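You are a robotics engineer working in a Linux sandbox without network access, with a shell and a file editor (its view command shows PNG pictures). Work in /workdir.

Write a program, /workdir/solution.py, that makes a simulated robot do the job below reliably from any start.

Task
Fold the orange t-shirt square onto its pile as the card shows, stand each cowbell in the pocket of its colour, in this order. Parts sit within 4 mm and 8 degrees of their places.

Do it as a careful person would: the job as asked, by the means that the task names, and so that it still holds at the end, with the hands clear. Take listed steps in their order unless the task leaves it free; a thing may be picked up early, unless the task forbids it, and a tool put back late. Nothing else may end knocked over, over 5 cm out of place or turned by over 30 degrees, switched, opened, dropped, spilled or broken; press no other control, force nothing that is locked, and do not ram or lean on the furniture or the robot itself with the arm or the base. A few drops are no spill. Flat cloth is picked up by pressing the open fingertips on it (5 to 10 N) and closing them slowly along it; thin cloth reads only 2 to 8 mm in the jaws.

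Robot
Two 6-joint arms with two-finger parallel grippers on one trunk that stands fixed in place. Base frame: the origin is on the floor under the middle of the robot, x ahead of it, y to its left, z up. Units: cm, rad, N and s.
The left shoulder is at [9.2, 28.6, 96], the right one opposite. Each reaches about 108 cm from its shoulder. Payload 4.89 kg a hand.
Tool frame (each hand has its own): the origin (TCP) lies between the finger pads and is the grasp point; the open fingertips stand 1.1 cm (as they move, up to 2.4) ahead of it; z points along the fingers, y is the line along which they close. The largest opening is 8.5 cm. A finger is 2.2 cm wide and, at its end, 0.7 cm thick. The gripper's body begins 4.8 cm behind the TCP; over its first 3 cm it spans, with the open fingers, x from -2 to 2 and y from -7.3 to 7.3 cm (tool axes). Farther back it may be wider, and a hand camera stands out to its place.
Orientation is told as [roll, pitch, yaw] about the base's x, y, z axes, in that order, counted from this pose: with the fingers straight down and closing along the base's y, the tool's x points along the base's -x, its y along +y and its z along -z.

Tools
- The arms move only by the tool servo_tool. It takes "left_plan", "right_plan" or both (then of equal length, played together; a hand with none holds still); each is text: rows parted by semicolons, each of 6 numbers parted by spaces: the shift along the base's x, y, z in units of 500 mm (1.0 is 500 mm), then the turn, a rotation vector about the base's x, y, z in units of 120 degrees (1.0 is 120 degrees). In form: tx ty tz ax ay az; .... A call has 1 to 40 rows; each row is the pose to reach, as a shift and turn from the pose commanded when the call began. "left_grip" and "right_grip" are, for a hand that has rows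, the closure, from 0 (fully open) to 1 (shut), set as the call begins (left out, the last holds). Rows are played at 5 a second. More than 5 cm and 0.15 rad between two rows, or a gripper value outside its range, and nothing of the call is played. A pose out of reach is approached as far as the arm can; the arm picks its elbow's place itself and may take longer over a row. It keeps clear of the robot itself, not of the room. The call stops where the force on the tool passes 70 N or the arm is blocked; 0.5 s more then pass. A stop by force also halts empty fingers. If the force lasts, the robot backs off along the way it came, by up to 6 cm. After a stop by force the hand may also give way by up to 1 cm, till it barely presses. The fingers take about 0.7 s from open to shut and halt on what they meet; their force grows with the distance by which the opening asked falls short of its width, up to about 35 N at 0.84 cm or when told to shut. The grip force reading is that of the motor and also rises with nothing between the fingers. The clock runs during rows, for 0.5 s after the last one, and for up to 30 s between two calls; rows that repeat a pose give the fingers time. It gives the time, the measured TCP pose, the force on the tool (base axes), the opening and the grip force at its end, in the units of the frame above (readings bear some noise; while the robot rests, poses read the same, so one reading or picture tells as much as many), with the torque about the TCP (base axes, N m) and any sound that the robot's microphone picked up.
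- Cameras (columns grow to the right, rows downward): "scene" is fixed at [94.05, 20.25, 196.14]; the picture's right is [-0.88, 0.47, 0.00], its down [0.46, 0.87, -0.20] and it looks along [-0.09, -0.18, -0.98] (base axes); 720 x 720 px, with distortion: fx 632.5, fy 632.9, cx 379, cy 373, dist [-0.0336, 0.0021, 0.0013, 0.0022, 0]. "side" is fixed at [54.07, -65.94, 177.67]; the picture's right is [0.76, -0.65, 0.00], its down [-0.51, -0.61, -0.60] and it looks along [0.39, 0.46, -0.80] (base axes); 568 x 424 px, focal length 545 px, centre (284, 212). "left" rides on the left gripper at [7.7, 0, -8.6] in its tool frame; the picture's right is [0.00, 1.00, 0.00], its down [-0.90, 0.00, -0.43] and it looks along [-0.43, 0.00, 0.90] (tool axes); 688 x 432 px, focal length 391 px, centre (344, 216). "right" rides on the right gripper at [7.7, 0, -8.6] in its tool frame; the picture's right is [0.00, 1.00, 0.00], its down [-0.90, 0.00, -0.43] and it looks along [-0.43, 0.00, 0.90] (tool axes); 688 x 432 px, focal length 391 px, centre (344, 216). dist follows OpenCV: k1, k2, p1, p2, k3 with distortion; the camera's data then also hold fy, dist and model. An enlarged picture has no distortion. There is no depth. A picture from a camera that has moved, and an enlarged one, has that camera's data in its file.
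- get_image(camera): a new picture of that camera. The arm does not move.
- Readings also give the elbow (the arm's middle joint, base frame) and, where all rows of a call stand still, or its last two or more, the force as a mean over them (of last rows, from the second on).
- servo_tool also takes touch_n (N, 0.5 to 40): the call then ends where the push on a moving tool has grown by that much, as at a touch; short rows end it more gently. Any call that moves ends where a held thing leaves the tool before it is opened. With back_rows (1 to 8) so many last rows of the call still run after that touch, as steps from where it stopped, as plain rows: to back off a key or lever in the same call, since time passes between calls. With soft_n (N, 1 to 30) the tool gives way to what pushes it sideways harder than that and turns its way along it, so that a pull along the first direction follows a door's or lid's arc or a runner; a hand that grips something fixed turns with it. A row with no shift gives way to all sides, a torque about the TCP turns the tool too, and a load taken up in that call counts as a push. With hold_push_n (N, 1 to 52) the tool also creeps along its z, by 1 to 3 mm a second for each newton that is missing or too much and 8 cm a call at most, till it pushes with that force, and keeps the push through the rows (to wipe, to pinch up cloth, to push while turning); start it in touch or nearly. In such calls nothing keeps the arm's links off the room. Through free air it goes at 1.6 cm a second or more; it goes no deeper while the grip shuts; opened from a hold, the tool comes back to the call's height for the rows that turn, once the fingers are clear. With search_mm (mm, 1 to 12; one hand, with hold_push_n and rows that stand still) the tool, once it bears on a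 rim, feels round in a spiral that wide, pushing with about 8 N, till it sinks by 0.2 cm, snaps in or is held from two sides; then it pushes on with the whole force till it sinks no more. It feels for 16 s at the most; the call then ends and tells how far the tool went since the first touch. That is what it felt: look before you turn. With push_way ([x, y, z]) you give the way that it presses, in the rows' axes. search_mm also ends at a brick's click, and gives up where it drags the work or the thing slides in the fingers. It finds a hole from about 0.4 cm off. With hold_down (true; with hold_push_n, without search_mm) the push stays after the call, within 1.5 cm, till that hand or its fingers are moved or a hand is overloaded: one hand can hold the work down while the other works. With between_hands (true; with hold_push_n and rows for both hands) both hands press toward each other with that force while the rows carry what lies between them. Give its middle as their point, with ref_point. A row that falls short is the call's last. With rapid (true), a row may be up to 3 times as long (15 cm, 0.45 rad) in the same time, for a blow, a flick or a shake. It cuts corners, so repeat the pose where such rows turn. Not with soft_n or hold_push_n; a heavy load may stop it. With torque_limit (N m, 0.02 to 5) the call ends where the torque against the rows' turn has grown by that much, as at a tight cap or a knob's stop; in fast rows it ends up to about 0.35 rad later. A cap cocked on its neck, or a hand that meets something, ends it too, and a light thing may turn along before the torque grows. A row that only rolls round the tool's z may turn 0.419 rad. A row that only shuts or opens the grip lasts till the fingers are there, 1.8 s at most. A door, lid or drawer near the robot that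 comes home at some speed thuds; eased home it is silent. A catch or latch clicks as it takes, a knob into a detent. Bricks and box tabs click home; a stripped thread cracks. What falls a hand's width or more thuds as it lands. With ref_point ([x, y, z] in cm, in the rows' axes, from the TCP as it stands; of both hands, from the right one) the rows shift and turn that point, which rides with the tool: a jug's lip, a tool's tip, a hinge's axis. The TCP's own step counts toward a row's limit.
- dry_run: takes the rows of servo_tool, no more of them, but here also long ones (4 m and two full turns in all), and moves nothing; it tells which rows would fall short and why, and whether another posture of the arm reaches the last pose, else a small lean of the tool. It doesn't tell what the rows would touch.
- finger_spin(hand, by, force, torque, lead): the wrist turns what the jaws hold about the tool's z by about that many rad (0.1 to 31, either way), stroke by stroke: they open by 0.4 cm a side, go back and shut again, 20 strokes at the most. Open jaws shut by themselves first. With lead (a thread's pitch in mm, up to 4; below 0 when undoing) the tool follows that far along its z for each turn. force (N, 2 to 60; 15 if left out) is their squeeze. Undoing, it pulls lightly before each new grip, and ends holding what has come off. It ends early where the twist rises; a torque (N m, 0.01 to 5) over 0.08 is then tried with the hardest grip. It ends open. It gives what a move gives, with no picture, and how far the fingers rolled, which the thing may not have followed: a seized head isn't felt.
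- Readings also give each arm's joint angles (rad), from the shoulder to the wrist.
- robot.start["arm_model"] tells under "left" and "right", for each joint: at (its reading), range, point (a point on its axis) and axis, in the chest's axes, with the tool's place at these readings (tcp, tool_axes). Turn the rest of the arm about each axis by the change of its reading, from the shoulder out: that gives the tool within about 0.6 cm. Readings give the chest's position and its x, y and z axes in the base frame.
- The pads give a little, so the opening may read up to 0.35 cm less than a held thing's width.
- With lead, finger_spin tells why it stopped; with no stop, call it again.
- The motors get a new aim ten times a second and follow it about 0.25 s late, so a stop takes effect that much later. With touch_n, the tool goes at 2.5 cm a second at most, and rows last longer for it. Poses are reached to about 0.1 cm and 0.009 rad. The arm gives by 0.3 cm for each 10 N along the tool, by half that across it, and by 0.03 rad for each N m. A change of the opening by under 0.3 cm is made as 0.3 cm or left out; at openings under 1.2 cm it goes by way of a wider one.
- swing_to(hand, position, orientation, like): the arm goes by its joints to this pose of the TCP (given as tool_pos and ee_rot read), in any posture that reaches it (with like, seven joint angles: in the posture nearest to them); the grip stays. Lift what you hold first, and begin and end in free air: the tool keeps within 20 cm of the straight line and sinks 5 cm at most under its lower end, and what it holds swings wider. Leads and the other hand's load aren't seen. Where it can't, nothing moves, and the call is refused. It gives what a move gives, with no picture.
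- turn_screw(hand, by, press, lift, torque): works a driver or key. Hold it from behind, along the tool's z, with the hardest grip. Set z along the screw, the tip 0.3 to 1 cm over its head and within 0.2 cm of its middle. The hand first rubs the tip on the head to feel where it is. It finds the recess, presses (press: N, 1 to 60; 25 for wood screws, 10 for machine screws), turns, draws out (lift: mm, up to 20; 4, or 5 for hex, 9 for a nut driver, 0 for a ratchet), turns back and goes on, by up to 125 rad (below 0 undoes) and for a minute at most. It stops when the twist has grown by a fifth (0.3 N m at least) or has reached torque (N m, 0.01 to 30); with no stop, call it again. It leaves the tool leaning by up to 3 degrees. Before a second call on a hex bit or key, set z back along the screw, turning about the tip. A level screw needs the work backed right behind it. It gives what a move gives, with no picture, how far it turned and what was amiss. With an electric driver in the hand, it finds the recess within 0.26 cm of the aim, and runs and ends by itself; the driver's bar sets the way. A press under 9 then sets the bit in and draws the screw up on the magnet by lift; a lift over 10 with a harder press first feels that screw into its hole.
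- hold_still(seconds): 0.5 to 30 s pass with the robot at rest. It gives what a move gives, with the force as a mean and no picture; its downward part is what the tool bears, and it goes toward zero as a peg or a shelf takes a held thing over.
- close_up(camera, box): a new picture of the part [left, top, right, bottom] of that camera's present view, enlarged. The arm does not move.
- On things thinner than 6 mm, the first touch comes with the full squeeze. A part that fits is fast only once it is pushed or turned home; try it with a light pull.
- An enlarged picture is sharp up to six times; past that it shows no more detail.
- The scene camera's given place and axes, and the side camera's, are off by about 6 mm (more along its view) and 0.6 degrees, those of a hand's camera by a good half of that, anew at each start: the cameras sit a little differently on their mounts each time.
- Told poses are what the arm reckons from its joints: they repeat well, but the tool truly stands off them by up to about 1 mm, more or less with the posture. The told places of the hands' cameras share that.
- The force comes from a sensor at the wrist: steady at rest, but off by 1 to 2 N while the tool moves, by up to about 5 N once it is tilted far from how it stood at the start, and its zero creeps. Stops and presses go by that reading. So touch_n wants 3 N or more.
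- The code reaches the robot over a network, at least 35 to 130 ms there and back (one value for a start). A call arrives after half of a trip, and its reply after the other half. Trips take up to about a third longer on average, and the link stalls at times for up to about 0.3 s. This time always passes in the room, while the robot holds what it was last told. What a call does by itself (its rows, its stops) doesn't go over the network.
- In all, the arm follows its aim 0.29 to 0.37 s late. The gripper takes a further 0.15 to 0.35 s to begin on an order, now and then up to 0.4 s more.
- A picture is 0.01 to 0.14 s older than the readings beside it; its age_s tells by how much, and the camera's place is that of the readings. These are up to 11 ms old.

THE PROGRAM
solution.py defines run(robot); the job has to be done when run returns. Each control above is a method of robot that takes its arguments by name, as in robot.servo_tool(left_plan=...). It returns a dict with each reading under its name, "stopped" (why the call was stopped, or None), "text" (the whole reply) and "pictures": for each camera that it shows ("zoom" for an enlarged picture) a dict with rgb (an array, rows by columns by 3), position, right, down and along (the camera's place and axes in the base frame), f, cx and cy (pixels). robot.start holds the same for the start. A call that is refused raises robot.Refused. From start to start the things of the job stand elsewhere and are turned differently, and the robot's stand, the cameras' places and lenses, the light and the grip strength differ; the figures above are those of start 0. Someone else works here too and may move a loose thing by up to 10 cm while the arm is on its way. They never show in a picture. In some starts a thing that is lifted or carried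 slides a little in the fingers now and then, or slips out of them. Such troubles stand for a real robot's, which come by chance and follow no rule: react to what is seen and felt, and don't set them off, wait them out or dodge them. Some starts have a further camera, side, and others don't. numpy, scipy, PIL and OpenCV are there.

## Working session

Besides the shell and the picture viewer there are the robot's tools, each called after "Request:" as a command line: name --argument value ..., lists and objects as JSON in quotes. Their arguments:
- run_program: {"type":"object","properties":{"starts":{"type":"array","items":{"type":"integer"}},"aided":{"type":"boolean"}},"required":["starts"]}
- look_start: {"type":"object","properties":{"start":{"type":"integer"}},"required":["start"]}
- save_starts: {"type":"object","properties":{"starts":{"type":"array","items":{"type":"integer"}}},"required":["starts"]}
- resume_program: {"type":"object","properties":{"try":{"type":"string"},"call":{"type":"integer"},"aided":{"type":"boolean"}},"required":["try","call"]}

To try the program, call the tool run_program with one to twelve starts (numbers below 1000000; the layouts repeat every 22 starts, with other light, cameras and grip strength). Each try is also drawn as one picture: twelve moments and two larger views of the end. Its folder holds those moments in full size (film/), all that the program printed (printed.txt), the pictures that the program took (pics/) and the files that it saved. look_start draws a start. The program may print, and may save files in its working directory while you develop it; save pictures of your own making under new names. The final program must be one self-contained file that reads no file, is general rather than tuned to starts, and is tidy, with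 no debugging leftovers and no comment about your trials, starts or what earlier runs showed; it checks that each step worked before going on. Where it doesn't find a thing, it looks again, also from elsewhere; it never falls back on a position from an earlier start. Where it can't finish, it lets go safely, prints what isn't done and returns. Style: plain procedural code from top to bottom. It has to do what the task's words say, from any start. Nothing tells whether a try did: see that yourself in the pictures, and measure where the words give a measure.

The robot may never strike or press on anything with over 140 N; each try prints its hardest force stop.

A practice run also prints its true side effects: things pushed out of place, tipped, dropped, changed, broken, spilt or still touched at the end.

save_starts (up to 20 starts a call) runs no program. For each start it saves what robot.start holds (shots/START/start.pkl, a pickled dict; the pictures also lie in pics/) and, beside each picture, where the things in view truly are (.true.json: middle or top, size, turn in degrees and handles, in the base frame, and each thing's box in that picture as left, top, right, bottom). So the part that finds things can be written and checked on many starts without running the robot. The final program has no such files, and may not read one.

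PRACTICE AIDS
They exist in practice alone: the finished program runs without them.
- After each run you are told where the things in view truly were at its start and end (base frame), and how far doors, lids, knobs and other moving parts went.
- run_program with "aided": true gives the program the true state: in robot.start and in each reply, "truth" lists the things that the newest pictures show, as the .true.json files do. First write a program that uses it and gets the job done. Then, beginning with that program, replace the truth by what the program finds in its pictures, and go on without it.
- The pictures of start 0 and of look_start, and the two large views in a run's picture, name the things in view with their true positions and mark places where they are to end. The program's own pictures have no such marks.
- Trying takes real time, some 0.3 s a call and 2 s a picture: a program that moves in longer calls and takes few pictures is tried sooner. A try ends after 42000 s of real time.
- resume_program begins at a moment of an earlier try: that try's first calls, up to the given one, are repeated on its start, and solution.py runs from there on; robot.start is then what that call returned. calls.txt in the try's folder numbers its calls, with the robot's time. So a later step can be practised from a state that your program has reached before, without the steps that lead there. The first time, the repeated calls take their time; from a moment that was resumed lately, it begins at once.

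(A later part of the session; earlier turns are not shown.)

```bash
cd /workdir && cat src/b_see.py
```

```text
# ---------------------------------------------------------------- pictures

def in_table_frame(picture, camera):
    """A picture's data in the table's frame. A hand's camera is placed by what it saw of its fingers."""
    shot = dict(picture, camera=camera, position=state["axes"].T @ (picture["position"] - state["origin"]))
    for name in ("right", "down", "along"):
        shot[name] = state["axes"].T @ picture[name]
    if camera in state["mount"]:
        position, turn = measured(camera)
        shot["position"] = position + turn @ state["mount"][camera]
    return shot


def take(camera):
    """A new picture. A hand's first one, of the table and with open fingers, calibrates its camera."""
    picture = state["robot"].get_image(camera=camera)["pictures"][camera]
    if camera not in state["tint"]:
        note_mount(camera, picture)
        note_tint(in_table_frame(picture, camera), (30, -60), (28, 58))
    return in_table_frame(picture, camera)


def pixels(shot, points):
    """Where points fall in a picture, as column and row."""
    ray = points - shot["position"]
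    depth = np.maximum(ray @ shot["along"], 1e-3)
    x, y = np.clip(ray @ shot["right"] / depth, -3, 3), np.clip(ray @ shot["down"] / depth, -3, 3)
    if shot.get("dist") is not None:
        k1, k2, p1, p2, k3 = shot["dist"]
        r2 = x * x + y * y
        gain = 1 + k1 * r2 + k2 * r2 ** 2 + k3 * r2 ** 3
        x, y = x * gain + 2 * p1 * x * y + p2 * (r2 + 2 * x * x), y * gain + p1 * (r2 + 2 * y * y) + 2 * p2 * x * y
    return np.stack([shot["f"] * x + shot["cx"] - 0.5, shot.get("fy", shot["f"]) * y + shot["cy"] - 0.5], -1)


def plan_view(shot, middle, half, height=0.0, scale=6):
    """A picture redrawn as a map of the plane at this height; x runs down the rows, y along the columns."""
    half = np.broadcast_to(half, 2)
    axes = [middle[i] - half[i] + np.arange(int(2 * half[i] * scale) + 1) / scale for i in (0, 1)]
    places = np.stack(np.meshgrid(*axes, indexing="ij"), -1)
    where = pixels(shot, np.dstack([places, np.full(places.shape[:2], height)])).astype(np.float32)
    clear = np.ones(shot["rgb"].shape[:2], np.uint8)
    if shot["camera"] in HANDS:
        for side in (-1, 1):
            fingers = np.array([(0.28, 0.25), (0.32, 0.13), (0.44, 0.13), (0.72, 0.38), (1.0, 0.44), (1.0, 0.6), (0.42, 0.6)])
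            cv2.fillPoly(clear, [(fingers * (side, 1) * shot["f"] + (shot["cx"], shot["cy"])).astype(np.int32)], 0)
    rgb = cv2.remap(cv2.GaussianBlur(shot["rgb"], (0, 0), 0.8), where, None, cv2.INTER_LINEAR)
    logs = np.log(rgb.astype(np.float32) + 3)
    eye = shot["position"]
    return {"rgb": rgb, "places": places, "scale": scale, "light": logs.mean(-1),
            "behind": eye[:2] + (places - eye[:2]) * eye[2] / (eye[2] - height),
            "seen": cv2.remap(clear, where, None, cv2.INTER_NEAREST) > 0,
            "chroma": logs[..., ::2] - logs[..., 1:2] - state["tint"].get(shot["camera"], 0.0)}


def note_tint(shot, middle, half):
    """Takes the table top, the bluest large thing in view, as a camera's colour reference."""
    state["tint"].pop(shot["camera"], None)
    view = plan_view(shot, middle, half, scale=2)
    chroma = view["chroma"][view["seen"] & (view["light"] > np.log(45))]
    blueness = 2 * chroma[:, 1] - chroma[:, 0]
    low, high = np.percentile(blueness, [85, 96])
    tint = np.median(chroma[(blueness > low) & (blueness < high)], 0)
    state["tint"][shot["camera"]] = np.median(chroma[np.linalg.norm(chroma - tint, axis=1) < 0.15], 0)


def opened(mask, size):
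    disc = cv2.getStructuringElement(cv2.MORPH_ELLIPSE, (int(size) | 1, int(size) | 1))
    return cv2.morphologyEx(mask.astype(np.uint8), cv2.MORPH_OPEN, disc) > 0


def grown(mask, size):
    disc = cv2.getStructuringElement(cv2.MORPH_ELLIPSE, (int(size) | 1, int(size) | 1))
    return cv2.dilate(mask.astype(np.uint8), disc) > 0


def blobs(mask, least):
    """The connected parts of a mask with at least so many pixels, largest first."""
    _, labels, stats, _ = cv2.connectedComponentsWithStats(mask.astype(np.uint8))
    return [labels == i + 1 for i in np.argsort(-stats[1:, 4]) if stats[i + 1, 4] >= least]


def edge_field(shot):
    """For each pixel the edge's strength (0 to 1) and its direction, as a vector at twice the angle."""
    if "edges" not in shot:
        logs = np.log(cv2.GaussianBlur(shot["rgb"].astype(np.float32), (0, 0), 1.1) + 12)
        light = logs.mean(-1, keepdims=True)
        channels = light + 2.0 * (logs - light)
        dx, dy = (cv2.Sobel(channels, -1, *order) / 8 for order in ((1, 0), (0, 1)))
        field = np.dstack([(dy * dy - dx * dx).mean(-1), (-2 * dx * dy).mean(-1)])
        strength = np.linalg.norm(field, axis=-1, keepdims=True) ** 0.5 + 1e-6
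        shot["edges"] = field / strength / (strength + 0.05)
    return shot["edges"]


def pieces(corners, closed=False, length=0.3):
    """A line through these corners, cut into short pieces."""
    corners = np.array([*corners, *corners[:closed]], float)
    run = np.concatenate([[0], np.cumsum(np.linalg.norm(np.diff(corners, axis=0), axis=1))])
    marks = np.linspace(0, run[-1], int(run[-1] / length) + 2)
    points = np.stack([np.interp(marks, run, corners[:, i]) for i in range(3)], 1)
    return np.stack([points[:-1], points[1:]], 1)


def edge_match(shot, outline, shifts):
    """How well an outline, under each of the shifts, lies on the picture's edges."""
    ends = pixels(shot, outline)
    run = (ends[:, 1] - ends[:, 0]) @ (1, 1j)
    way = run ** 2 / (np.abs(run) ** 2 + 1e-9)
    weight = np.abs(run) * np.all((ends[:, 0] > 0) & (ends[:, 0] < shot["rgb"].shape[1::-1]), 1)
    weight /= max(weight.sum(), 0.4 * np.abs(run).sum())
    found = cv2.remap(edge_field(shot), pixels(shot, outline.mean(1) + shifts[:, None]).astype(np.float32), None, cv2.INTER_LINEAR)
    return found[..., 0] @ (way.real * weight) + found[..., 1] @ (way.imag * weight)


def grid(span, step, dimensions=2):
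    marks = np.arange(-round(span / step), round(span / step) + 1) * step
    return np.stack(np.meshgrid(*[marks] * dimensions, *[[0.0]] * (3 - dimensions)), -1).reshape(-1, 3)


def best_fit(shot, outline_at, place, yaws, span, step):
    """The score, place and yaw at which an outline fits best, searched first widely and then finely."""
    best = (-1.0, place, 0.0)
    for _ in range(3):
        shifts = grid(span, step)
        for yaw in yaws:
            scores = edge_match(shot, outline_at(place, yaw), shifts)
            if scores.max() > best[0]:
                best = scores.max(), place + shifts[np.argmax(scores), :2], yaw
        score, place, yaw = best
        span, step, yaws = step, step / 2.5, yaw + (yaws[1] - yaws[0]) * np.array([-0.8, -0.4, 0, 0.4, 0.8])
        best = (-1.0, place, yaw)
    return score, place, yaw


def note_mount(hand, picture):
    """Finds where a hand's camera really sits, from the edges of the open fingers in its picture."""
    turn = state["axes"] @ measured(hand)[1]
    shot = dict(picture, position=CAMERA_MOUNT, **{name: turn.T @ picture[name] for name in ("right", "down", "along")})
    lines = ([(1.1, 4.44, 1.0), (1.1, 4.44, -2.65)], [(1.1, 4.96, 1.0), (1.1, 4.96, -2.65), (1.1, 4.44, -2.65)],
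             [(1.1, 4.96, 1.1), (1.1, 4.26, 1.1)], [(-1.0, 4.26, 0.6), (-1.0, 4.26, -1.85)],
             [(0.8, 4.26, 1.02), (-0.7, 4.26, 1.02)])
    outline = np.vstack([pieces(np.multiply(line, (1, side, 1))) for line in lines for side in (-1, 1)])
    shift = np.zeros(3)
    for span, step in ((1.2, 0.1), (0.14, 0.02)):
        shifts = shift + grid(span, step, 3)
        scores = edge_match(shot, outline, shifts)
        shift = shifts[np.argmax(scores)]
    if scores.max() > 0.5:
        state["mount"][hand] = CAMERA_MOUNT - shift


def look_pose(hand, place, distance, slant=15.0, yaw=None):
    """A pose whose camera sees the place from this distance, in the picture's free upper half."""
    if yaw is None:
        yaw = bearing(place - state["shoulder"][hand][:2])
    for slant in np.arange(slant, 60, 3):
        turn = grip_turn(yaw, slant - 17)
        eye = np.array([*(place - distance * np.sin(np.radians(slant)) * heading(yaw)),
                        distance * np.cos(np.radians(slant))])
        pose = eye - turn @ CAMERA_MOUNT, turn
        if posture(hand, pose)[0] > 1.5:
            break
    return pose


def look(place, distance, slant=15.0, yaw=None, hand=None):
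    """A picture of a place, by default from the nearer hand; the other hand gets out of the way."""
    place = np.asarray(place, float)
    hand = hand or nearer_hand(place)
    travel({hand: look_pose(hand, place, distance, slant, yaw)}, {hand: OPEN})
    return take(hand)


# ---------------------------------------------------------------- the table

def top_and_rim(view):
    """The table's blue top, and whatever is as warm in colour as its wooden rim."""
    top = view["seen"] & (np.linalg.norm(view["chroma"], axis=-1) < 0.2) & (view["light"] > np.log(30))
    return opened(top, 1.5 * view["scale"]), view["seen"] & (view["chroma"][..., 0] > 0.3)


def table_edge(view, axis):
    """Where the table's front edge (axis 0) or left end (axis 1) lies, and how many cm of it show."""
    top, rim = top_and_rim(view)
    inward, gap = (1, -1)[axis], round(0.6 * view["scale"])
    counts = (np.roll(top, -inward * gap, axis) & np.roll(rim, inward * gap, axis)).sum(1 - axis)
    counts[:gap + 1] = counts[-gap - 1:] = 0
    best = np.argmax(counts)
    near = slice(max(best - 2 * gap, 0), best + 2 * gap + 1)
    offsets = view["places"].mean(1 - axis)[near, axis]
    return np.average(offsets, weights=counts[near] + 1e-6) - inward * TABLE_RIM, counts[best] / view["scale"]


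def set_frame(corner, angle):
    state["origin"], state["axes"] = np.array([*corner, TABLE_TOP]), about_z(angle)
    state["shoulder"] = {hand: state["axes"].T @ ((6.0, 42.0 * SIDE[hand], 96.0) - state["origin"]) for hand in HANDS}
    state["aim"] = {hand: measured(hand) for hand in HANDS}


def shift_frame(shift):
    set_frame((state["origin"] + state["axes"] @ (*shift, 0))[:2], bearing(state["axes"][:, 0]))


def find_table(picture):
    """Sets the frame roughly, from the scene camera's picture. Tells whether the table's corner was found."""
    set_frame((0.0, 0.0), 0.0)
    shot = in_table_frame(picture, "scene")
    note_tint(shot, (85, -15), (55, 75))
    view = plan_view(shot, (90, -15), (75, 115), scale=3)
    top, rim = top_and_rim(view)
    edges = view["places"][grown(top, 3) & ~top & grown(rim, 5)]

    def sharpness(angle):
        return sum(np.sum(np.histogram(edges @ heading(angle + turn), np.arange(-220, 220, 0.7))[0] ** 2.0)
                   for turn in (0, 90))

    angle = max(np.arange(0, 90, 0.25), key=sharpness)
    spread = view["places"][blobs(top, 1)[0]]
    set_frame((0.0, 0.0), min(angle, angle - 90, key=lambda depth: np.std(spread @ heading(depth))))
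    view = plan_view(in_table_frame(picture, "scene"), (45, -10), (75, 110), scale=4)
    (front, front_length), (end, end_length) = table_edge(view, 0), table_edge(view, 1)
    shift_frame((front, end))
    return front_length > 35 and end_length > 25
```

```bash
cd /workdir && cat src/c_find.py
```

```text
def on_table(places, margin=0.0):
    middle = np.array([TABLE_DEPTH, -TABLE_WIDTH]) / 2
    return to_rectangle(places, middle, 0.0, np.abs(middle)) < -margin


def nearest_colour(chroma, names):
    """For each chroma, the index of the name that it resembles most."""
    return np.linalg.norm(chroma[..., None, :] - np.array([CHROMA[name] for name in names]), axis=-1).argmin(-1)


def chroma_inside(shot, corners):
    """The colour of the part of a picture that these points span. Its palest pixels, the glare, don't count."""
    mask = np.zeros(shot["rgb"].shape[:2], np.uint8)
    cv2.fillConvexPoly(mask, cv2.convexHull(pixels(shot, corners).astype(np.int32)), 1)
    if not mask.any():
        return np.zeros(2)
    rgb = shot["rgb"][mask > 0] + 3.0
    chroma = np.log(rgb[:, ::2] / rgb[:, 1:2]) - state["tint"][shot["camera"]]
    return np.median(chroma[np.argsort(-np.linalg.norm(chroma, axis=1))[:len(chroma) // 2 + 1]], 0)


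# ---------------------------------------------------------------- finding the board

def box(middle, yaw, half, height):
    corners = np.array([(1, 1), (-1, 1), (-1, -1), (1, -1)]) * half @ about_z(yaw)[:2, :2].T + middle
    return np.column_stack([corners, np.full(4, height)])


def pocket_place(board, index):
    return board[0] + (index - 2) * POCKET_PITCH * heading(board[1] + 90)


def board_outline(place, yaw):
    lines = [box(place, yaw, BOARD_HALF, POCKET_FLOOR)]
    for index in range(5):
        lines += [box(pocket_place((place, yaw), index), yaw, half, POCKET_RIM) for half in ((2.4, 1.79), (2.0, 1.42))]
    return np.vstack([pieces(line, True, 0.5) for line in lines])


def fit_board(shot, board, span):
    """The board's middle and yaw (across its length) near a guess, or None."""
    score, place, yaw = best_fit(shot, board_outline, board[0], board[1] + np.arange(-3, 4) * 2.0, span, 0.2)
    return (place, yaw) if score > 0.33 else None


def spot_board(shot):
    """Searches a whole picture for the board: a bar of its size that is not coloured like the table."""
    view = plan_view(shot, (30, -45), (40, 55), 2.0, 2)
    odd = (view["seen"] & on_table(view["places"], -1) & (np.linalg.norm(view["chroma"], axis=-1) > 0.22)).astype(np.float32)
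    window = grid(16, 0.5)[:, 1::-1].reshape(65, 65, 2)
    best = (0.0,)
    for yaw in range(0, 180, 5):
        gap = to_rectangle(window, np.zeros(2), yaw, BOARD_HALF)
        inside, around = gap < -0.3, (gap > 0.5) & (gap < 2.5)
        scores = cv2.filter2D(odd, -1, (inside / inside.sum() - around / around.sum()).astype(np.float32))
        if scores.max() > best[0]:
            best = scores.max(), view["places"].reshape(-1, 2)[scores.argmax()], yaw
    return fit_board(shot, best[1:], 2.0) if best[0] > 0.55 else None


def pocket_colours(shot, board):
    """The pockets' colours along the board, or None unless they are the five of the bells."""
    chroma = [chroma_inside(shot, box(pocket_place(board, index), board[1], (1.5, 1.0), 2.1)) for index in range(5)]
    names = [COLOURS[index] for index in nearest_colour(np.array(chroma), COLOURS)]
    return names if len(set(names)) == 5 else None


# ---------------------------------------------------------------- finding the bells

def bell_rings():
    """Points on the bell's mouth, shoulder and crown; x is its long side and z runs up to its loop."""
    angles = np.radians(np.arange(0, 360, 15))
    oval = np.column_stack([np.sign(part) * np.abs(part) ** 0.59 for part in (np.cos(angles), np.sin(angles))] + [np.ones(24)])
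    return np.vstack([oval * ring for ring in ((1.81, 1.25, 0.0), (1.42, 0.99, 4.0), (1.24, 0.88, 4.4))])


BELL_BODY = bell_rings()
BELL_LOOP = np.array([(-0.86, 0, 4.5), (-0.86, 0, 5.52), (-0.61, 0, 5.77), (0.61, 0, 5.77), (0.86, 0, 5.52), (0.86, 0, 4.5)])
LYING = Rotation.from_euler("zy", [90, 94], degrees=True).as_matrix()


def bell_pose(place, yaw, floor=0.0, lying=False):
    """The pose of the middle of the mouth of a bell that stands or lies at this place."""
    turn = about_z(yaw) @ LYING if lying else about_z(yaw)
    return np.array([*(place - 2.95 * turn[:2, 2]), floor + 1.25 * lying]), turn


def bell_place(pose):
    return pose[0][:2] + 2.95 * pose[1][:2, 2]


def stands(pose):
    return pose[1][2, 2] > 0.9


def bell_outline(shot, pose):
    body, loop = (points @ pose[1].T + pose[0] for points in (BELL_BODY, BELL_LOOP))
    hull = cv2.convexHull(pixels(shot, body).astype(np.float32), returnPoints=False)[:, 0]
    wire = pieces(loop)
    across = np.cross(wire[:, 1] - wire[:, 0], wire[:, 0] - shot["position"])
    across = 0.15 * (across / np.linalg.norm(across, axis=1, keepdims=True))[:, None]
    crown = [pieces(body[-24:], True)] if stands(pose) else []
    return np.vstack([pieces(body[hull], True), wire + across, wire - across, *crown])


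def bell_colour(shot, pose):
    core = (BELL_BODY * (0.7, 0.7, 0.8) + (0, 0, 0.6)) @ pose[1].T + pose[0]
    return list(CHROMA)[nearest_colour(chroma_inside(shot, core), CHROMA)]


def fit_bell(shot, place, span, floor=0.0, lay=False):
    """The score and pose of the bell that fits best near a place; in doubt it stands or lies as it did before."""
    fits = []
    for lying in (False, True):
        score, found, yaw = best_fit(shot, lambda at, yaw: bell_outline(shot, bell_pose(at, yaw, floor, lying)),
                                     place, np.arange(0, 180 + 180 * lying, 15.0), span, 0.2)
        fits.append((score * (1.0 if lying == lay else 0.85), bell_pose(found, yaw, floor, lying)))
    return max(fits, key=lambda fit: fit[0])


def spot_bell(shot, colour, middle, half):
    """Searches a part of the table for a bell: tries its outline on each patch that has its colour."""
    view = plan_view(shot, middle, half, 2.2, 4)
    to_board = to_rectangle(view["places"], *state["board"], BOARD_HALF)
    free = ~grown(~view["seen"], 5) & on_table(view["places"], -1) & (to_board > 0.6)
    kinds = nearest_colour(view["chroma"], CHROMA)
    patches = kinds == COLOURS.index(colour)
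    if colour == "silver":
        ground = cv2.medianBlur((view["light"] * 40).astype(np.uint8), 31) / 40
        patches &= ~grown(opened(~patches, 3), 5)
        patches &= (np.abs(view["light"] - ground) > 0.25) | (view["chroma"][..., 0] > 0.13)
    lay = colour in state["bells"] and not stands(state["bells"][colour])
    fits = [fit_bell(shot, view["places"][patch].mean(0), 1.8, lay=lay)
            for patch in blobs(grown(opened(patches & free, 2), 3), 18)[:5]]
    fits = [fit for fit in fits if fit[0] > 0.38 and bell_colour(shot, fit[1]) == colour]
    return max(fits, key=lambda fit: fit[0], default=(0.0, None))


# ---------------------------------------------------------------- finding cloth

def cloth_mask(view):
    """Where a view shows orange cloth, its print included."""
    red, scale = view["chroma"][..., 0], view["scale"]
    inland = on_table(view["behind"], 0.6) & view["seen"]
    warm = (red > np.where(inland, 0.42, 0.72)) & (view["chroma"][..., 1] < -0.3)
    orange = opened(warm & view["seen"] & (nearest_colour(view["chroma"], ("cloth", "gold", "red")) == 0), 0.5 * scale)
    gaps = ~grown(~grown(orange, 5 * scale), 5 * scale)
    printed = (np.linalg.norm(view["chroma"], axis=-1) > 0.17) & inland
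    return opened(orange | opened(gaps & printed, 0.5 * scale), 0.5 * scale)


def outline_of(view, mask):
    contour = max(cv2.findContours(mask.astype(np.uint8), cv2.RETR_EXTERNAL, cv2.CHAIN_APPROX_NONE)[0], key=len)[:, 0]
    return view["places"][contour[:, 1], contour[:, 0]]


def rectangle_of(outline, near_yaw=0.0):
    """The smallest rectangle round an outline as middle, yaw and half sizes; of its four yaws, the nearest."""
    yaw = near_yaw + wrap(cv2.minAreaRect(outline.astype(np.float32))[2] - near_yaw, 90)
    local = outline @ about_z(yaw)[:2, :2]
    return about_z(yaw)[:2, :2] @ (local.max(0) + local.min(0)) / 2, yaw, np.ptp(local, axis=0) / 2


def cloth_bodies(shot):
    """The outlines of the bulky pieces of cloth in a picture, largest first."""
    view = plan_view(shot, (21, -75), (24, 48), 3.0, 3)
    mask = cloth_mask(view)
    for hole in blobs(~mask, 1)[1:]:
        mask |= hole
    return [outline_of(view, part) for part in blobs(opened(mask, 9 * 3), 120 * 9)]


def shirt_outline(shot, middle, half, height):
    """The outline of the loose shirt, or None."""
    view = plan_view(shot, middle, half, height, 6)
    places = view["places"]
    apart = (to_rectangle(places, *state["pile"]) > 0.8) & (to_rectangle(places, *state["board"], BOARD_HALF) > 1.0)
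    parts = blobs(opened(cloth_mask(view) & apart, 7), 150 * 36)
    return outline_of(view, parts[0]) if parts else None


def heap_ends(outline):
    """The corner of the sleeve that sticks out beside the heap's deepest notch, and the tip opposite to it."""
    hull = np.sort(cv2.convexHull(outline.astype(np.float32), returnPoints=False)[:, 0])
    bays = [np.take(outline, range(a, b + 1), 0, mode="wrap") for a, b in zip(hull, [*hull[1:], hull[0] + len(outline)])]
    bay = max(bays, key=lambda points: to_segment(points, points[0], points[-1]).sum())
    middle = outline.mean(0)
    sleeve = max(bay[0], bay[-1], key=lambda end: wrap(bearing(end - middle) - bearing(bay.mean(0) - middle)))
    axis = bearing(middle - sleeve)
    return outline[np.argmin(outline @ heading(axis - 15))], outline[np.argmax(outline @ heading(axis + 12))]


def pile_rectangle(shot, middle):
    """The pile's top as a rectangle whose yaw points from the print to the collar, or None."""
    view = plan_view(shot, middle, 26, PILE_HEIGHT - 0.8, 5)
    mask = cloth_mask(view)
    for hole in blobs(~mask, 1)[1:]:
        mask |= hole
    parts = [rectangle_of(outline_of(view, part)) for part in blobs(opened(mask, 9 * 5), 250 * 25)]
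    if not parts:
        return None
    middle, yaw, half = min(parts, key=lambda part: np.linalg.norm(part[0] - middle))
    inside = to_rectangle(view["places"], middle, yaw, half) < -1.5
    printed = view["places"][inside & (view["chroma"][..., 0] < 0.4)]
    yaws = yaw + np.array([0, 180]) + 90 * (half[1] > half[0])
    away = middle - printed.mean(0) if len(printed) else heading(0)
    return middle, wrap(max(yaws, key=lambda angle: away @ heading(angle))), np.sort(half)[::-1]


# ---------------------------------------------------------------- surveys

def spot_bell_on_board(shot, colour):
    fits = [fit_bell(shot, pocket_place(state["board"], index), 3.0, POCKET_RIM - 0.3) for index in range(5)]
    fits = [fit for fit in fits if fit[0] > 0.38 and bell_colour(shot, fit[1]) == colour]
    return max(fits, key=lambda fit: fit[0], default=(0.0, None))


def survey(shot=None):
    """Finds the board and every bell that isn't in its pocket, from further viewpoints while one is missing."""
    views = [((16, -24), 54, 0.0), ((42, -24), 50, 0.0), ((18, -56), 50, None), ((10, -12), 36, None),
             ((10, -38), 36, None), ((30, -12), 36, None), ((30, -38), 36, None), ((22, -85), 50, None)]
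    board, bells = None, {}
    for index, (place, distance, yaw) in enumerate(views):
        if index or shot is None:
            shot = look(place, distance, yaw=yaw)
        if board is None:
            board = spot_board(shot)
            if board is None:
                continue
            note_board(shot, board)
            bells = {colour: pocket_pose(colour) for colour in state["seated"]}
        for colour in set(COLOURS) - set(bells):
            pose = spot_bell(shot, colour, place, (30, 40))[1]
            if pose is None and index in (3, 4, 5, 6):
                pose = spot_bell_on_board(shot, colour)[1]
            if pose is not None:
                bells[colour] = pose
        if len(bells) == len(COLOURS):
            break
    if board is None or "pockets" not in state:
        raise Trouble("the board with the pockets cannot be found")
    state["bells"] = bells


def note_board(shot, board):
    """Keeps the board's pose, always counted from the same end, and on first sight its pockets' colours."""
    if "pockets" in state:
        board = board[0], state["board"][1] + wrap(board[1] - state["board"][1], 180)
    elif pocket_colours(shot, board):
        state["pockets"] = pocket_colours(shot, board)
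    state["board"] = board


def pocket_pose(colour):
    return bell_pose(pocket_place(state["board"], state["pockets"].index(colour)), state["board"][1], POCKET_FLOOR)


def survey_cloth():
    """Finds the pile and the loose shirt; the pile is the bigger of the two."""
    for place, distance in (((20, -80), 54), ((18, -70), 60), ((22, -95), 50)):
        bodies = cloth_bodies(look(place, distance, yaw=0.0, hand="right"))
        if len(bodies) >= 2:
            state["pile"], state["heap"] = rectangle_of(bodies[0]), bodies[1]
            return
    raise Trouble("the shirt and its pile cannot be found")


def first_survey():
    """Finds the table, puts the frame on its corner as a hand's camera sees it, and finds the things."""
    if not find_table(state["robot"].start["pictures"]["scene"]):
        travel({})
        if not find_table(state["robot"].get_image(camera="scene")["pictures"]["scene"]):
            raise Trouble("the table cannot be found")
    shot = look((16, -24), 54, yaw=0.0)
    edges = table_edge(plan_view(shot, (0, -25), (7, 22)), 0), table_edge(plan_view(shot, (22, 0), (18, 7)), 1)
    shift = np.array([offset if length > 12 else 0.0 for offset, length in edges])
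    shift_frame(shift)
    survey(dict(shot, position=shot["position"] - (*shift, 0)))
    survey_cloth()
```

```bash
cd /workdir && cat src/d_things.py
```

```text
# ---------------------------------------------------------------- room for the hand

def slab(middle, yaw, half, height):
    """Points all over a level rectangle."""
    local = np.stack(np.meshgrid(*[np.linspace(-size, size, int(2 * size) + 2) for size in half]), -1).reshape(-1, 2)
    return np.column_stack([local @ about_z(yaw)[:2, :2].T + middle, np.full(len(local), height)])


def obstacles(without):
    """Points on all things on the table but one."""
    bell = np.vstack([BELL_BODY[::2], (BELL_BODY[:24:2] + BELL_BODY[24:48:2]) / 2, BELL_LOOP])
    parts = [bell @ pose[1].T + pose[0] for colour, pose in state["bells"].items() if colour != without]
    parts.append(slab(*state["pile"], PILE_HEIGHT + 2.5))
    if without != "board":
        parts += [slab(*state["board"], BOARD_HALF, height) for height in (1.2, POCKET_RIM)]
    if "heap" in state:
        middle = state["heap"].mean(0)
        parts += [np.insert(middle + (state["heap"][::2] - middle) * size, 2, height, 1)
                  for size, height in ((1.3, 0.8), (1.0, 3.0), (0.8, 6.0))]
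    return np.vstack(parts)


def hand_boxes(width):
    """Middles and half sizes of boxes round the pads, the links, the body, the wrist and the camera."""
    ahead = tips_ahead(width)
    return (np.array([(0, 0, ahead - 1.9), (0, 0, ahead - 5.5), (0, 0, -6.4), (0, 0, -18), (7.0, 0, -9.5)]),
            np.array([(1.1, width / 2 + 0.75, 1.9), (1.4, width / 2 + 2.5, 1.7), (2.0, 5.6 + width / 5, 1.6),
                      (4.2, 4.4, 10), (2.8, 3.0, 2.2)]))


def over_table(pose, width):
    middles, halves = hand_boxes(width)
    return (pose[0][2] + middles @ pose[1][2] - halves @ np.abs(pose[1][2])).min()


def has_room(hand, pose, width, points):
    """Whether the hand reaches a pose and touches neither the table nor any of the points there."""
    if lean_of(pose[1]) > 56 or over_table(pose, width) < 0.15 or not reaches(hand, pose):
        return False
    middles, halves = hand_boxes(width)
    local = (points[np.linalg.norm(points - pose[0], axis=1) < 22] - pose[0]) @ pose[1]
    return np.linalg.norm(np.maximum(np.abs(local[:, None] - middles) - halves, 0), axis=-1).min(initial=9) > 0.4


def awkwardness(hand, pose):
    """A cost for a pose: rolled far, near the end of the reach or over on the other arm's side."""
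    spare, roll, _ = posture(hand, pose)
    return max(0, abs(roll) - 60) / 20 + max(0, 6 - spare) / 2 + 3 * (hand != nearer_hand(pose[0][:2]))


# ---------------------------------------------------------------- carrying bells

def bell_grasps(pose):
    """Ways to hold a bell, the best first, as hand, pose and the bell's width between the fingers."""
    if stands(pose):
        yaw = bearing(pose[1][:, 0])
        kinds = [(yaw + turn, lean, along, (2.5, 3.6)[turn % 180 > 0], 4 * (turn % 180 > 0) + abs(lean) / 6 + 3 * (along > 3))
                 for turn in (0, 90, 180, 270) for lean in (0, 14, -14, 26, -26, 36) for along in (2.7, 3.6)]
    else:
        mouth = bearing(-pose[1][:, 2])
        kinds = [(mouth + turn, lean, 2.4, 3.6, cost) for turn, lean, cost in (
            (0, 37, 0), (180, -50, 0), (0, 0, 5), (180, 0, 5), (0, 20, 8), (180, 25, 8), (180, 37, 10))]
    found = []
    for yaw, lean, along, width, cost in kinds:
        turn, point = grip_turn(yaw, lean), pose[0] + along * pose[1][:, 2]
        grasp = tips_at(point, point[2], turn, width - 0.4)
        floor = pose[0][2] - 1.25 * (not stands(pose))
        grasp = backed(grasp, -1.0 + max(0.0, floor + 0.3 - over_table(backed(grasp, -1.0), 2.5)) / -turn[2, 2])
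        found += [(cost + awkwardness(hand, grasp), hand, grasp, width) for hand in HANDS if reaches(hand, grasp)]
    return [way[1:] for way in sorted(found, key=lambda way: way[0])]


def plan_carry(colour, goals):
    """The hand, its grasp, the bell's width and the first of the goals that it can be taken to, or None."""
    pose, points = state["bells"][colour], obstacles(colour)
    for hand, grasp, width in bell_grasps(pose):
        if has_room(hand, grasp, width + 2.0, points) and reaches(hand, backed(grasp, 8)):
            for goal in goals:
                there = carried(grasp, pose, goal)
                if has_room(hand, there, width + 1.1, points) and reaches(hand, shifted(there, UP * 8)):
                    return hand, grasp, width, goal
    return None


def pick_bell(colour, goals):
    """Looks at a bell from just above and takes it. Returns the plan for it, or None if it isn't in the hand."""
    hand, grasp, width, _ = plan_carry(colour, goals)
    travel({hand: backed(grasp, 8)}, {hand: width + 2.0})
    shot, old = take(hand), state["bells"][colour]
    score, pose = fit_bell(shot, bell_place(old), 3.0, old[0][2] - 1.25 * (not stands(old)), not stands(old))
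    if score < 0.36 or bell_colour(shot, pose) != colour:
        return None
    state["bells"][colour] = pose
    plan = plan_carry(colour, goals) if stands(pose) == stands(old) else None
    if plan is None:
        return None
    hand, grasp, width, _ = plan
    if Rotation.from_matrix(grasp[1] @ state["aim"][hand][1].T).magnitude() > 0.3 or hand != shot["camera"]:
        travel({hand: backed(grasp, 8)}, {hand: width + 2.0})
    move({hand: [backed(grasp, 6)]})
    if move({hand: [grasp]}, step=0.5, hold=1, touch_n=6):
        set_fingers({hand: 0.0}, 4)
        if width - 1.4 < opening(hand) < width + 0.2:
            return plan
    let_go_of_bell(hand, width)
    return None


def let_go_of_bell(hand, width):
    set_fingers({hand: width + 1.1}, 3)
    move({hand: [backed(state["aim"][hand], 5), raised(backed(state["aim"][hand], 5))]}, step=3)


def carry_height(colour, start, end):
    """How far above the table a carried bell stays clear of what stands along its way."""
    points = obstacles(colour)
    beside = to_segment(points[:, :2], start, end)
    return 1.5 + max(points[beside < 4.5, 2].max(initial=0), points[beside < 11, 2].max(initial=0) - 4)


def lower_bell(hand, pose):
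    """Lowers the held bell till it touches. Returns how far above the pose that is, or None if nothing is there."""
    if move({hand: [shifted(pose, UP * 1.1)]}, step=0.5, touch_n=6):
        if move({hand: [shifted(pose, -UP * 0.7)]}, step=0.2, touch_n=4):
            return None
    return measured(hand)[0][2] - pose[0][2]


def held_bell(shot, hand, expected):
    """The pose of the bell in the hand, which may have slid or swung between the pads."""
    position, turn = measured(hand)
    shifts = grid(1.0, 0.05)[:, [0, 2, 1]] @ turn.T
    best = (0.3, expected)
    for swing in range(-24, 25, 2):
        swung = Rotation.from_rotvec(turn[:, 1] * np.radians(swing)).as_matrix()
        pose = carried(expected, (position, turn), (position, swung @ turn))
        scores = edge_match(shot, bell_outline(shot, pose), shifts) - 0.15 * np.abs(shifts @ turn[:, 0])
        if scores.max() > best[0]:
            best = scores.max(), shifted(pose, shifts[scores.argmax()])
    return best[1]


def carry_bell(colour, goals, into_pocket=False):
    """Takes a bell to the first of the goals that it can get to. Tells whether it was set down there."""
    plan = pick_bell(colour, goals)
    if plan is None:
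        return False
    hand, grasp, width, goal = plan
    pose = state["bells"][colour]
    there = carried(grasp, pose, goal)
    height = carry_height(colour, bell_place(pose), bell_place(goal)) + 1.5 * (not stands(pose))
    way = [shifted(grasp, UP * max(1.5, height - pose[0][2])), shifted(there, UP * max(2.2, height - goal[0][2]))]
    done = move({hand: way + [shifted(there, UP * 2.2)]}, step=3, hold=1) and opening(hand) > 1.0
    if done and into_pocket:
        done = seat_held_bell(hand, colour, carried(pose, grasp, measured(hand)), goal)
    elif done:
        done = lower_bell(hand, there) is not None
    if not done and opening(hand) > 1.0:
        move({hand: [shifted(state["aim"][hand], -UP * 12)]}, step=0.4, touch_n=4)
    let_go_of_bell(hand, width)
    return done


def seat_held_bell(hand, colour, expected, goal):
    """Measures the held bell and the board in one picture, then feels the bell into its pocket."""
    shot = take(hand)
    board = fit_board(shot, state["board"], 0.8)
    if board is not None:
        note_board(shot, board)
    yaw = state["board"][1] + 180 * (goal[1][:2, 0] @ heading(state["board"][1]) < 0)
    goal = pocket_pose(colour)[0], about_z(yaw)
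    there = carried(measured(hand), held_bell(shot, hand, expected), goal)
    there = carried(state["aim"][hand], measured(hand), there)
    for offset in ((0, 0), (0.25, 0), (-0.25, 0), (0, 0.25), (0, -0.25), (0.3, 0.3), (-0.3, -0.3), (0.3, -0.3), (-0.3, 0.3)):
        pose = shifted(there, goal[1] @ (*offset, 0))
        move({hand: [shifted(pose, UP * 1.2)]}, step=1, hold=1)
        gap = lower_bell(hand, pose)
        if gap is None or gap < 0.25:
            return gap is not None
        move({hand: [shifted(state["aim"][hand], UP * 0.7)]})
    return False


def gap_to(areas, places):
    return np.min([to_rectangle(places, *area) for area in areas], axis=0)


def free_spots(colour, keep_off, near):
    """Places to set a bell down outside some areas: those near a place and with room round them first."""
    places = grid(34, 1.5)[:, :2] + (34, -34)
    points = obstacles(colour)
    room = np.min(np.linalg.norm(places[:, None] - points[points[:, 2] < 2, :2], axis=-1), 1)
    reach = np.min([np.linalg.norm(places - state["shoulder"][hand][:2], axis=1) for hand in HANDS], 0)
    good = on_table(places, 3.0) & (room > 3.2) & (gap_to([(*state["board"], BOARD_HALF), *keep_off], places) > 3.2)
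    cost = np.linalg.norm(places - near, axis=1) + 3 * np.maximum(0, 7 - room) + 2 * np.maximum(0, np.abs(reach - 70) - 16)
    return places[good][np.argsort(cost[good])][:40]


def set_aside(colour, keep_off, near=None):
    """Stands a bell on a free spot. One that lies so that it can't be stood up is first turned round."""
    pose = state["bells"][colour]
    spots = free_spots(colour, keep_off, bell_place(pose) if near is None else near)
    yaw = bearing(pose[1][:, 0] if stands(pose) else -pose[1][:, 2])
    turns = (0, 30, -30, 60, -60, 90, -90, 120, -120, 150, -150, 180)
    choices = [[bell_pose(spot, yaw + 90 * (not stands(pose)) + turn) for spot in spots for turn in turns]]
    if not stands(pose):
        inward = bearing(state["shoulder"][nearer_hand(bell_place(pose))][:2] - bell_place(pose))
        choices.append([bell_pose(spot, inward + turn, lying=True) for spot in spots for turn in turns[:5]])
    for goals in choices:
        if plan_carry(colour, goals):
            carry_bell(colour, goals)
            return True
    return False


# ---------------------------------------------------------------- sliding the board

def board_way(start, end):
    return [(start[0] + (end[0] - start[0]) * share, start[1] + (end[1] - start[1]) * share) for share in np.linspace(0, 1, 9)]


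def swept(start, end, offset):
    """The areas that the board, and a hand that holds it this far from its middle, pass over."""
    way = board_way(start, end)
    return ([(*board, BOARD_HALF) for board in way]
            + [(middle + offset * heading(yaw + 90), yaw, np.array([6.6, 1.5])) for middle, yaw in way])


def plan_slide(goal, points):
    """The hand, the offset of its grasp and its poses for sliding the board to a goal: past the fewest bells."""
    bells = np.array([bell_place(pose) for pose in state["bells"].values()])
    plans = []
    for offset in (0, 2.7, -2.7, 5.4, -5.4, 8.1, -8.1, 10.8, -10.8):
        hits = np.sum(gap_to(swept(state["board"], goal, offset), bells) < 2.4)
        for hand, side, lean in ((hand, side, lean) for hand in HANDS for side in (90, -90) for lean in (0, 18, 32)):
            poses = [tips_at(middle + offset * heading(yaw + 90), 0.5 + 0.018 * lean, grip_turn(yaw + side, lean), 6.6)
                     for middle, yaw in board_way(state["board"], goal)]
            if all(has_room(hand, pose, OPEN - 0.5, points) for pose in poses[::4]):
                cost = 10 * hits + abs(offset) / 3 + lean / 6 + max(awkwardness(hand, pose) for pose in poses[::4])
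                plans.append((cost, hand, offset, poses))
    return min(plans, key=lambda plan: plan[0])[1:] if plans else None


def slide_board(goal):
    """Looks at the board from just above, takes it across its width and slides it along the table."""
    hand, _, poses = plan_slide(goal, np.empty((0, 3)))
    travel({hand: backed(poses[0], 14)}, {hand: OPEN})
    shot = take(hand)
    board = fit_board(shot, state["board"], 1.0)
    if board is None:
        return
    note_board(shot, board)
    hand, _, poses = plan_slide(goal, np.empty((0, 3)))
    travel({hand: backed(poses[0], 7)}, {hand: OPEN - 0.5})
    if move({hand: poses[:1]}, step=0.5, touch_n=6):
        set_fingers({hand: 6.0}, 3)
        if opening(hand) > 6.15:
            move({hand: poses}, step=1.5, hold=1)
    set_fingers({hand: OPEN - 0.5}, 3)
    move({hand: [backed(state["aim"][hand], 7)]})


def board_refuge(area):
    """The place outside an area to which the board is slid with the least ado."""
    middle, yaw = state["board"]
    shifts = grid(40, 1.0)[:, :2]
    shifts = shifts[on_table(middle + shifts, 4.0)]
    bells = np.array([bell_place(pose) for pose in state["bells"].values()])
    staying = bells[to_rectangle(bells, *area) > 3.0]
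    reach = np.min([np.linalg.norm(middle + shifts - state["shoulder"][hand][:2], axis=1) for hand in HANDS], 0)
    best = (np.inf,)
    for turn in range(-90, 91, 10):
        rim = pieces(box(middle, yaw + turn, BOARD_HALF, 0), True, 2.0)[:, 0, :2] + shifts[:, None]
        overhang = np.maximum(rim[..., 1].max(1), -3 * rim[..., 0].min(1)).clip(0)
        hits = np.zeros((len(shifts), len(staying)), bool)
        for share in np.linspace(0, 1, 6):
            hits |= to_rectangle(staying - share * shifts[:, None], middle, yaw + share * turn, BOARD_HALF) < 2.4
        cost = np.linalg.norm(shifts, axis=1) + abs(turn) / 4 + 8 * hits.sum(1) + 1.5 * overhang + 2 * (reach - 88).clip(0)
        cost[(to_rectangle(rim, *area).min(1) < 0.7) | (overhang > 7.5)] = np.inf
        if cost.min() < best[0]:
            best = cost.min(), middle + shifts[cost.argmin()], yaw + turn
    if np.isinf(best[0]):
        raise Trouble("there is no room on the table to fold the shirt")
    return best[1:]


def arrange(goal_of_board, keep_off):
    """Slides the board to where the function goal_of_board says, and takes the bells out of its way and the areas."""
    for _ in range(16):
        goal, areas = goal_of_board(), []
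        if goal is not None:
            plan = plan_slide(goal, np.empty((0, 3)))
            if plan is None:
                raise Trouble("the board is out of reach")
            areas = swept(state["board"], goal, plan[1])
        blocking = [colour for colour, pose in state["bells"].items()
                    if areas and gap_to(areas, bell_place(pose)) < 2.4 or keep_off and gap_to(keep_off, bell_place(pose)) < 2.6]
        if blocking:
            if not any(set_aside(colour, areas + keep_off) for colour in blocking):
                raise Trouble("a cowbell is in the way and cannot be moved")
        elif goal is not None:
            slide_board(goal)
        else:
            return
        survey()
    raise Trouble("the board and the cowbells don't get to their places")


def clear_area(area):
    def refuge():
        inside = to_rectangle(slab(*state["board"], BOARD_HALF, 0)[:, :2], *area).min() < -0.3
        if inside and "board's home" not in state:
            state["board's home"] = state["board"]
        return board_refuge(area) if inside else None

    arrange(refuge, [area])


def put_board_back():
    def home():
        middle, yaw = state.get("board's home", state["board"])
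        astray = np.linalg.norm(middle - state["board"][0]) > 1.5 or abs(yaw - state["board"][1]) > 6
        return (middle, yaw) if astray else None

    arrange(home, [])


# ---------------------------------------------------------------- the bells into their pockets

def check_pockets():
    """Looks at the board from close by and notes which bells stand in their pockets."""
    shot = look(state["board"][0], 34, 12, min(state["board"][1] + np.array([0, 180]), key=lambda yaw: abs(wrap(
        yaw - bearing(state["board"][0] - state["shoulder"][nearer_hand(state["board"][0])][:2])))))
    board = fit_board(shot, state["board"], 1.0) or spot_board(shot)
    if board is None:
        return False
    note_board(shot, board)
    for colour in list(state["seated"]):
        goal = pocket_pose(colour)
        score, pose = fit_bell(shot, bell_place(goal), 1.0, POCKET_FLOOR)
        off, turned = np.linalg.norm(pose[0] - goal[0]), abs(wrap(bearing(pose[1][:, 0]) - board[1], 180))
        if score < 0.35 or not stands(pose) or off > 0.4 or turned > 9 or bell_colour(shot, pose) != colour:
            state["seated"].remove(colour)
    return True


def seat_bells():
    for _ in range(24):
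        waiting = [colour for colour in COLOURS if colour not in state["seated"] and colour in state["bells"]]
        if not waiting:
            if check_pockets() and len(state["seated"]) == len(COLOURS):
                return
        for colour in waiting:
            pocket = pocket_pose(colour)
            goals = [pocket, (pocket[0], about_z(180) @ pocket[1])]
            if stands(state["bells"][colour]) and plan_carry(colour, goals):
                if carry_bell(colour, goals, into_pocket=True):
                    state["seated"].add(colour)
                break
        else:
            any(set_aside(colour, [], state["board"][0]) for colour in waiting)
        survey()
    raise Trouble("not in their pockets: " + ", ".join(sorted(set(COLOURS) - state["seated"])))
```

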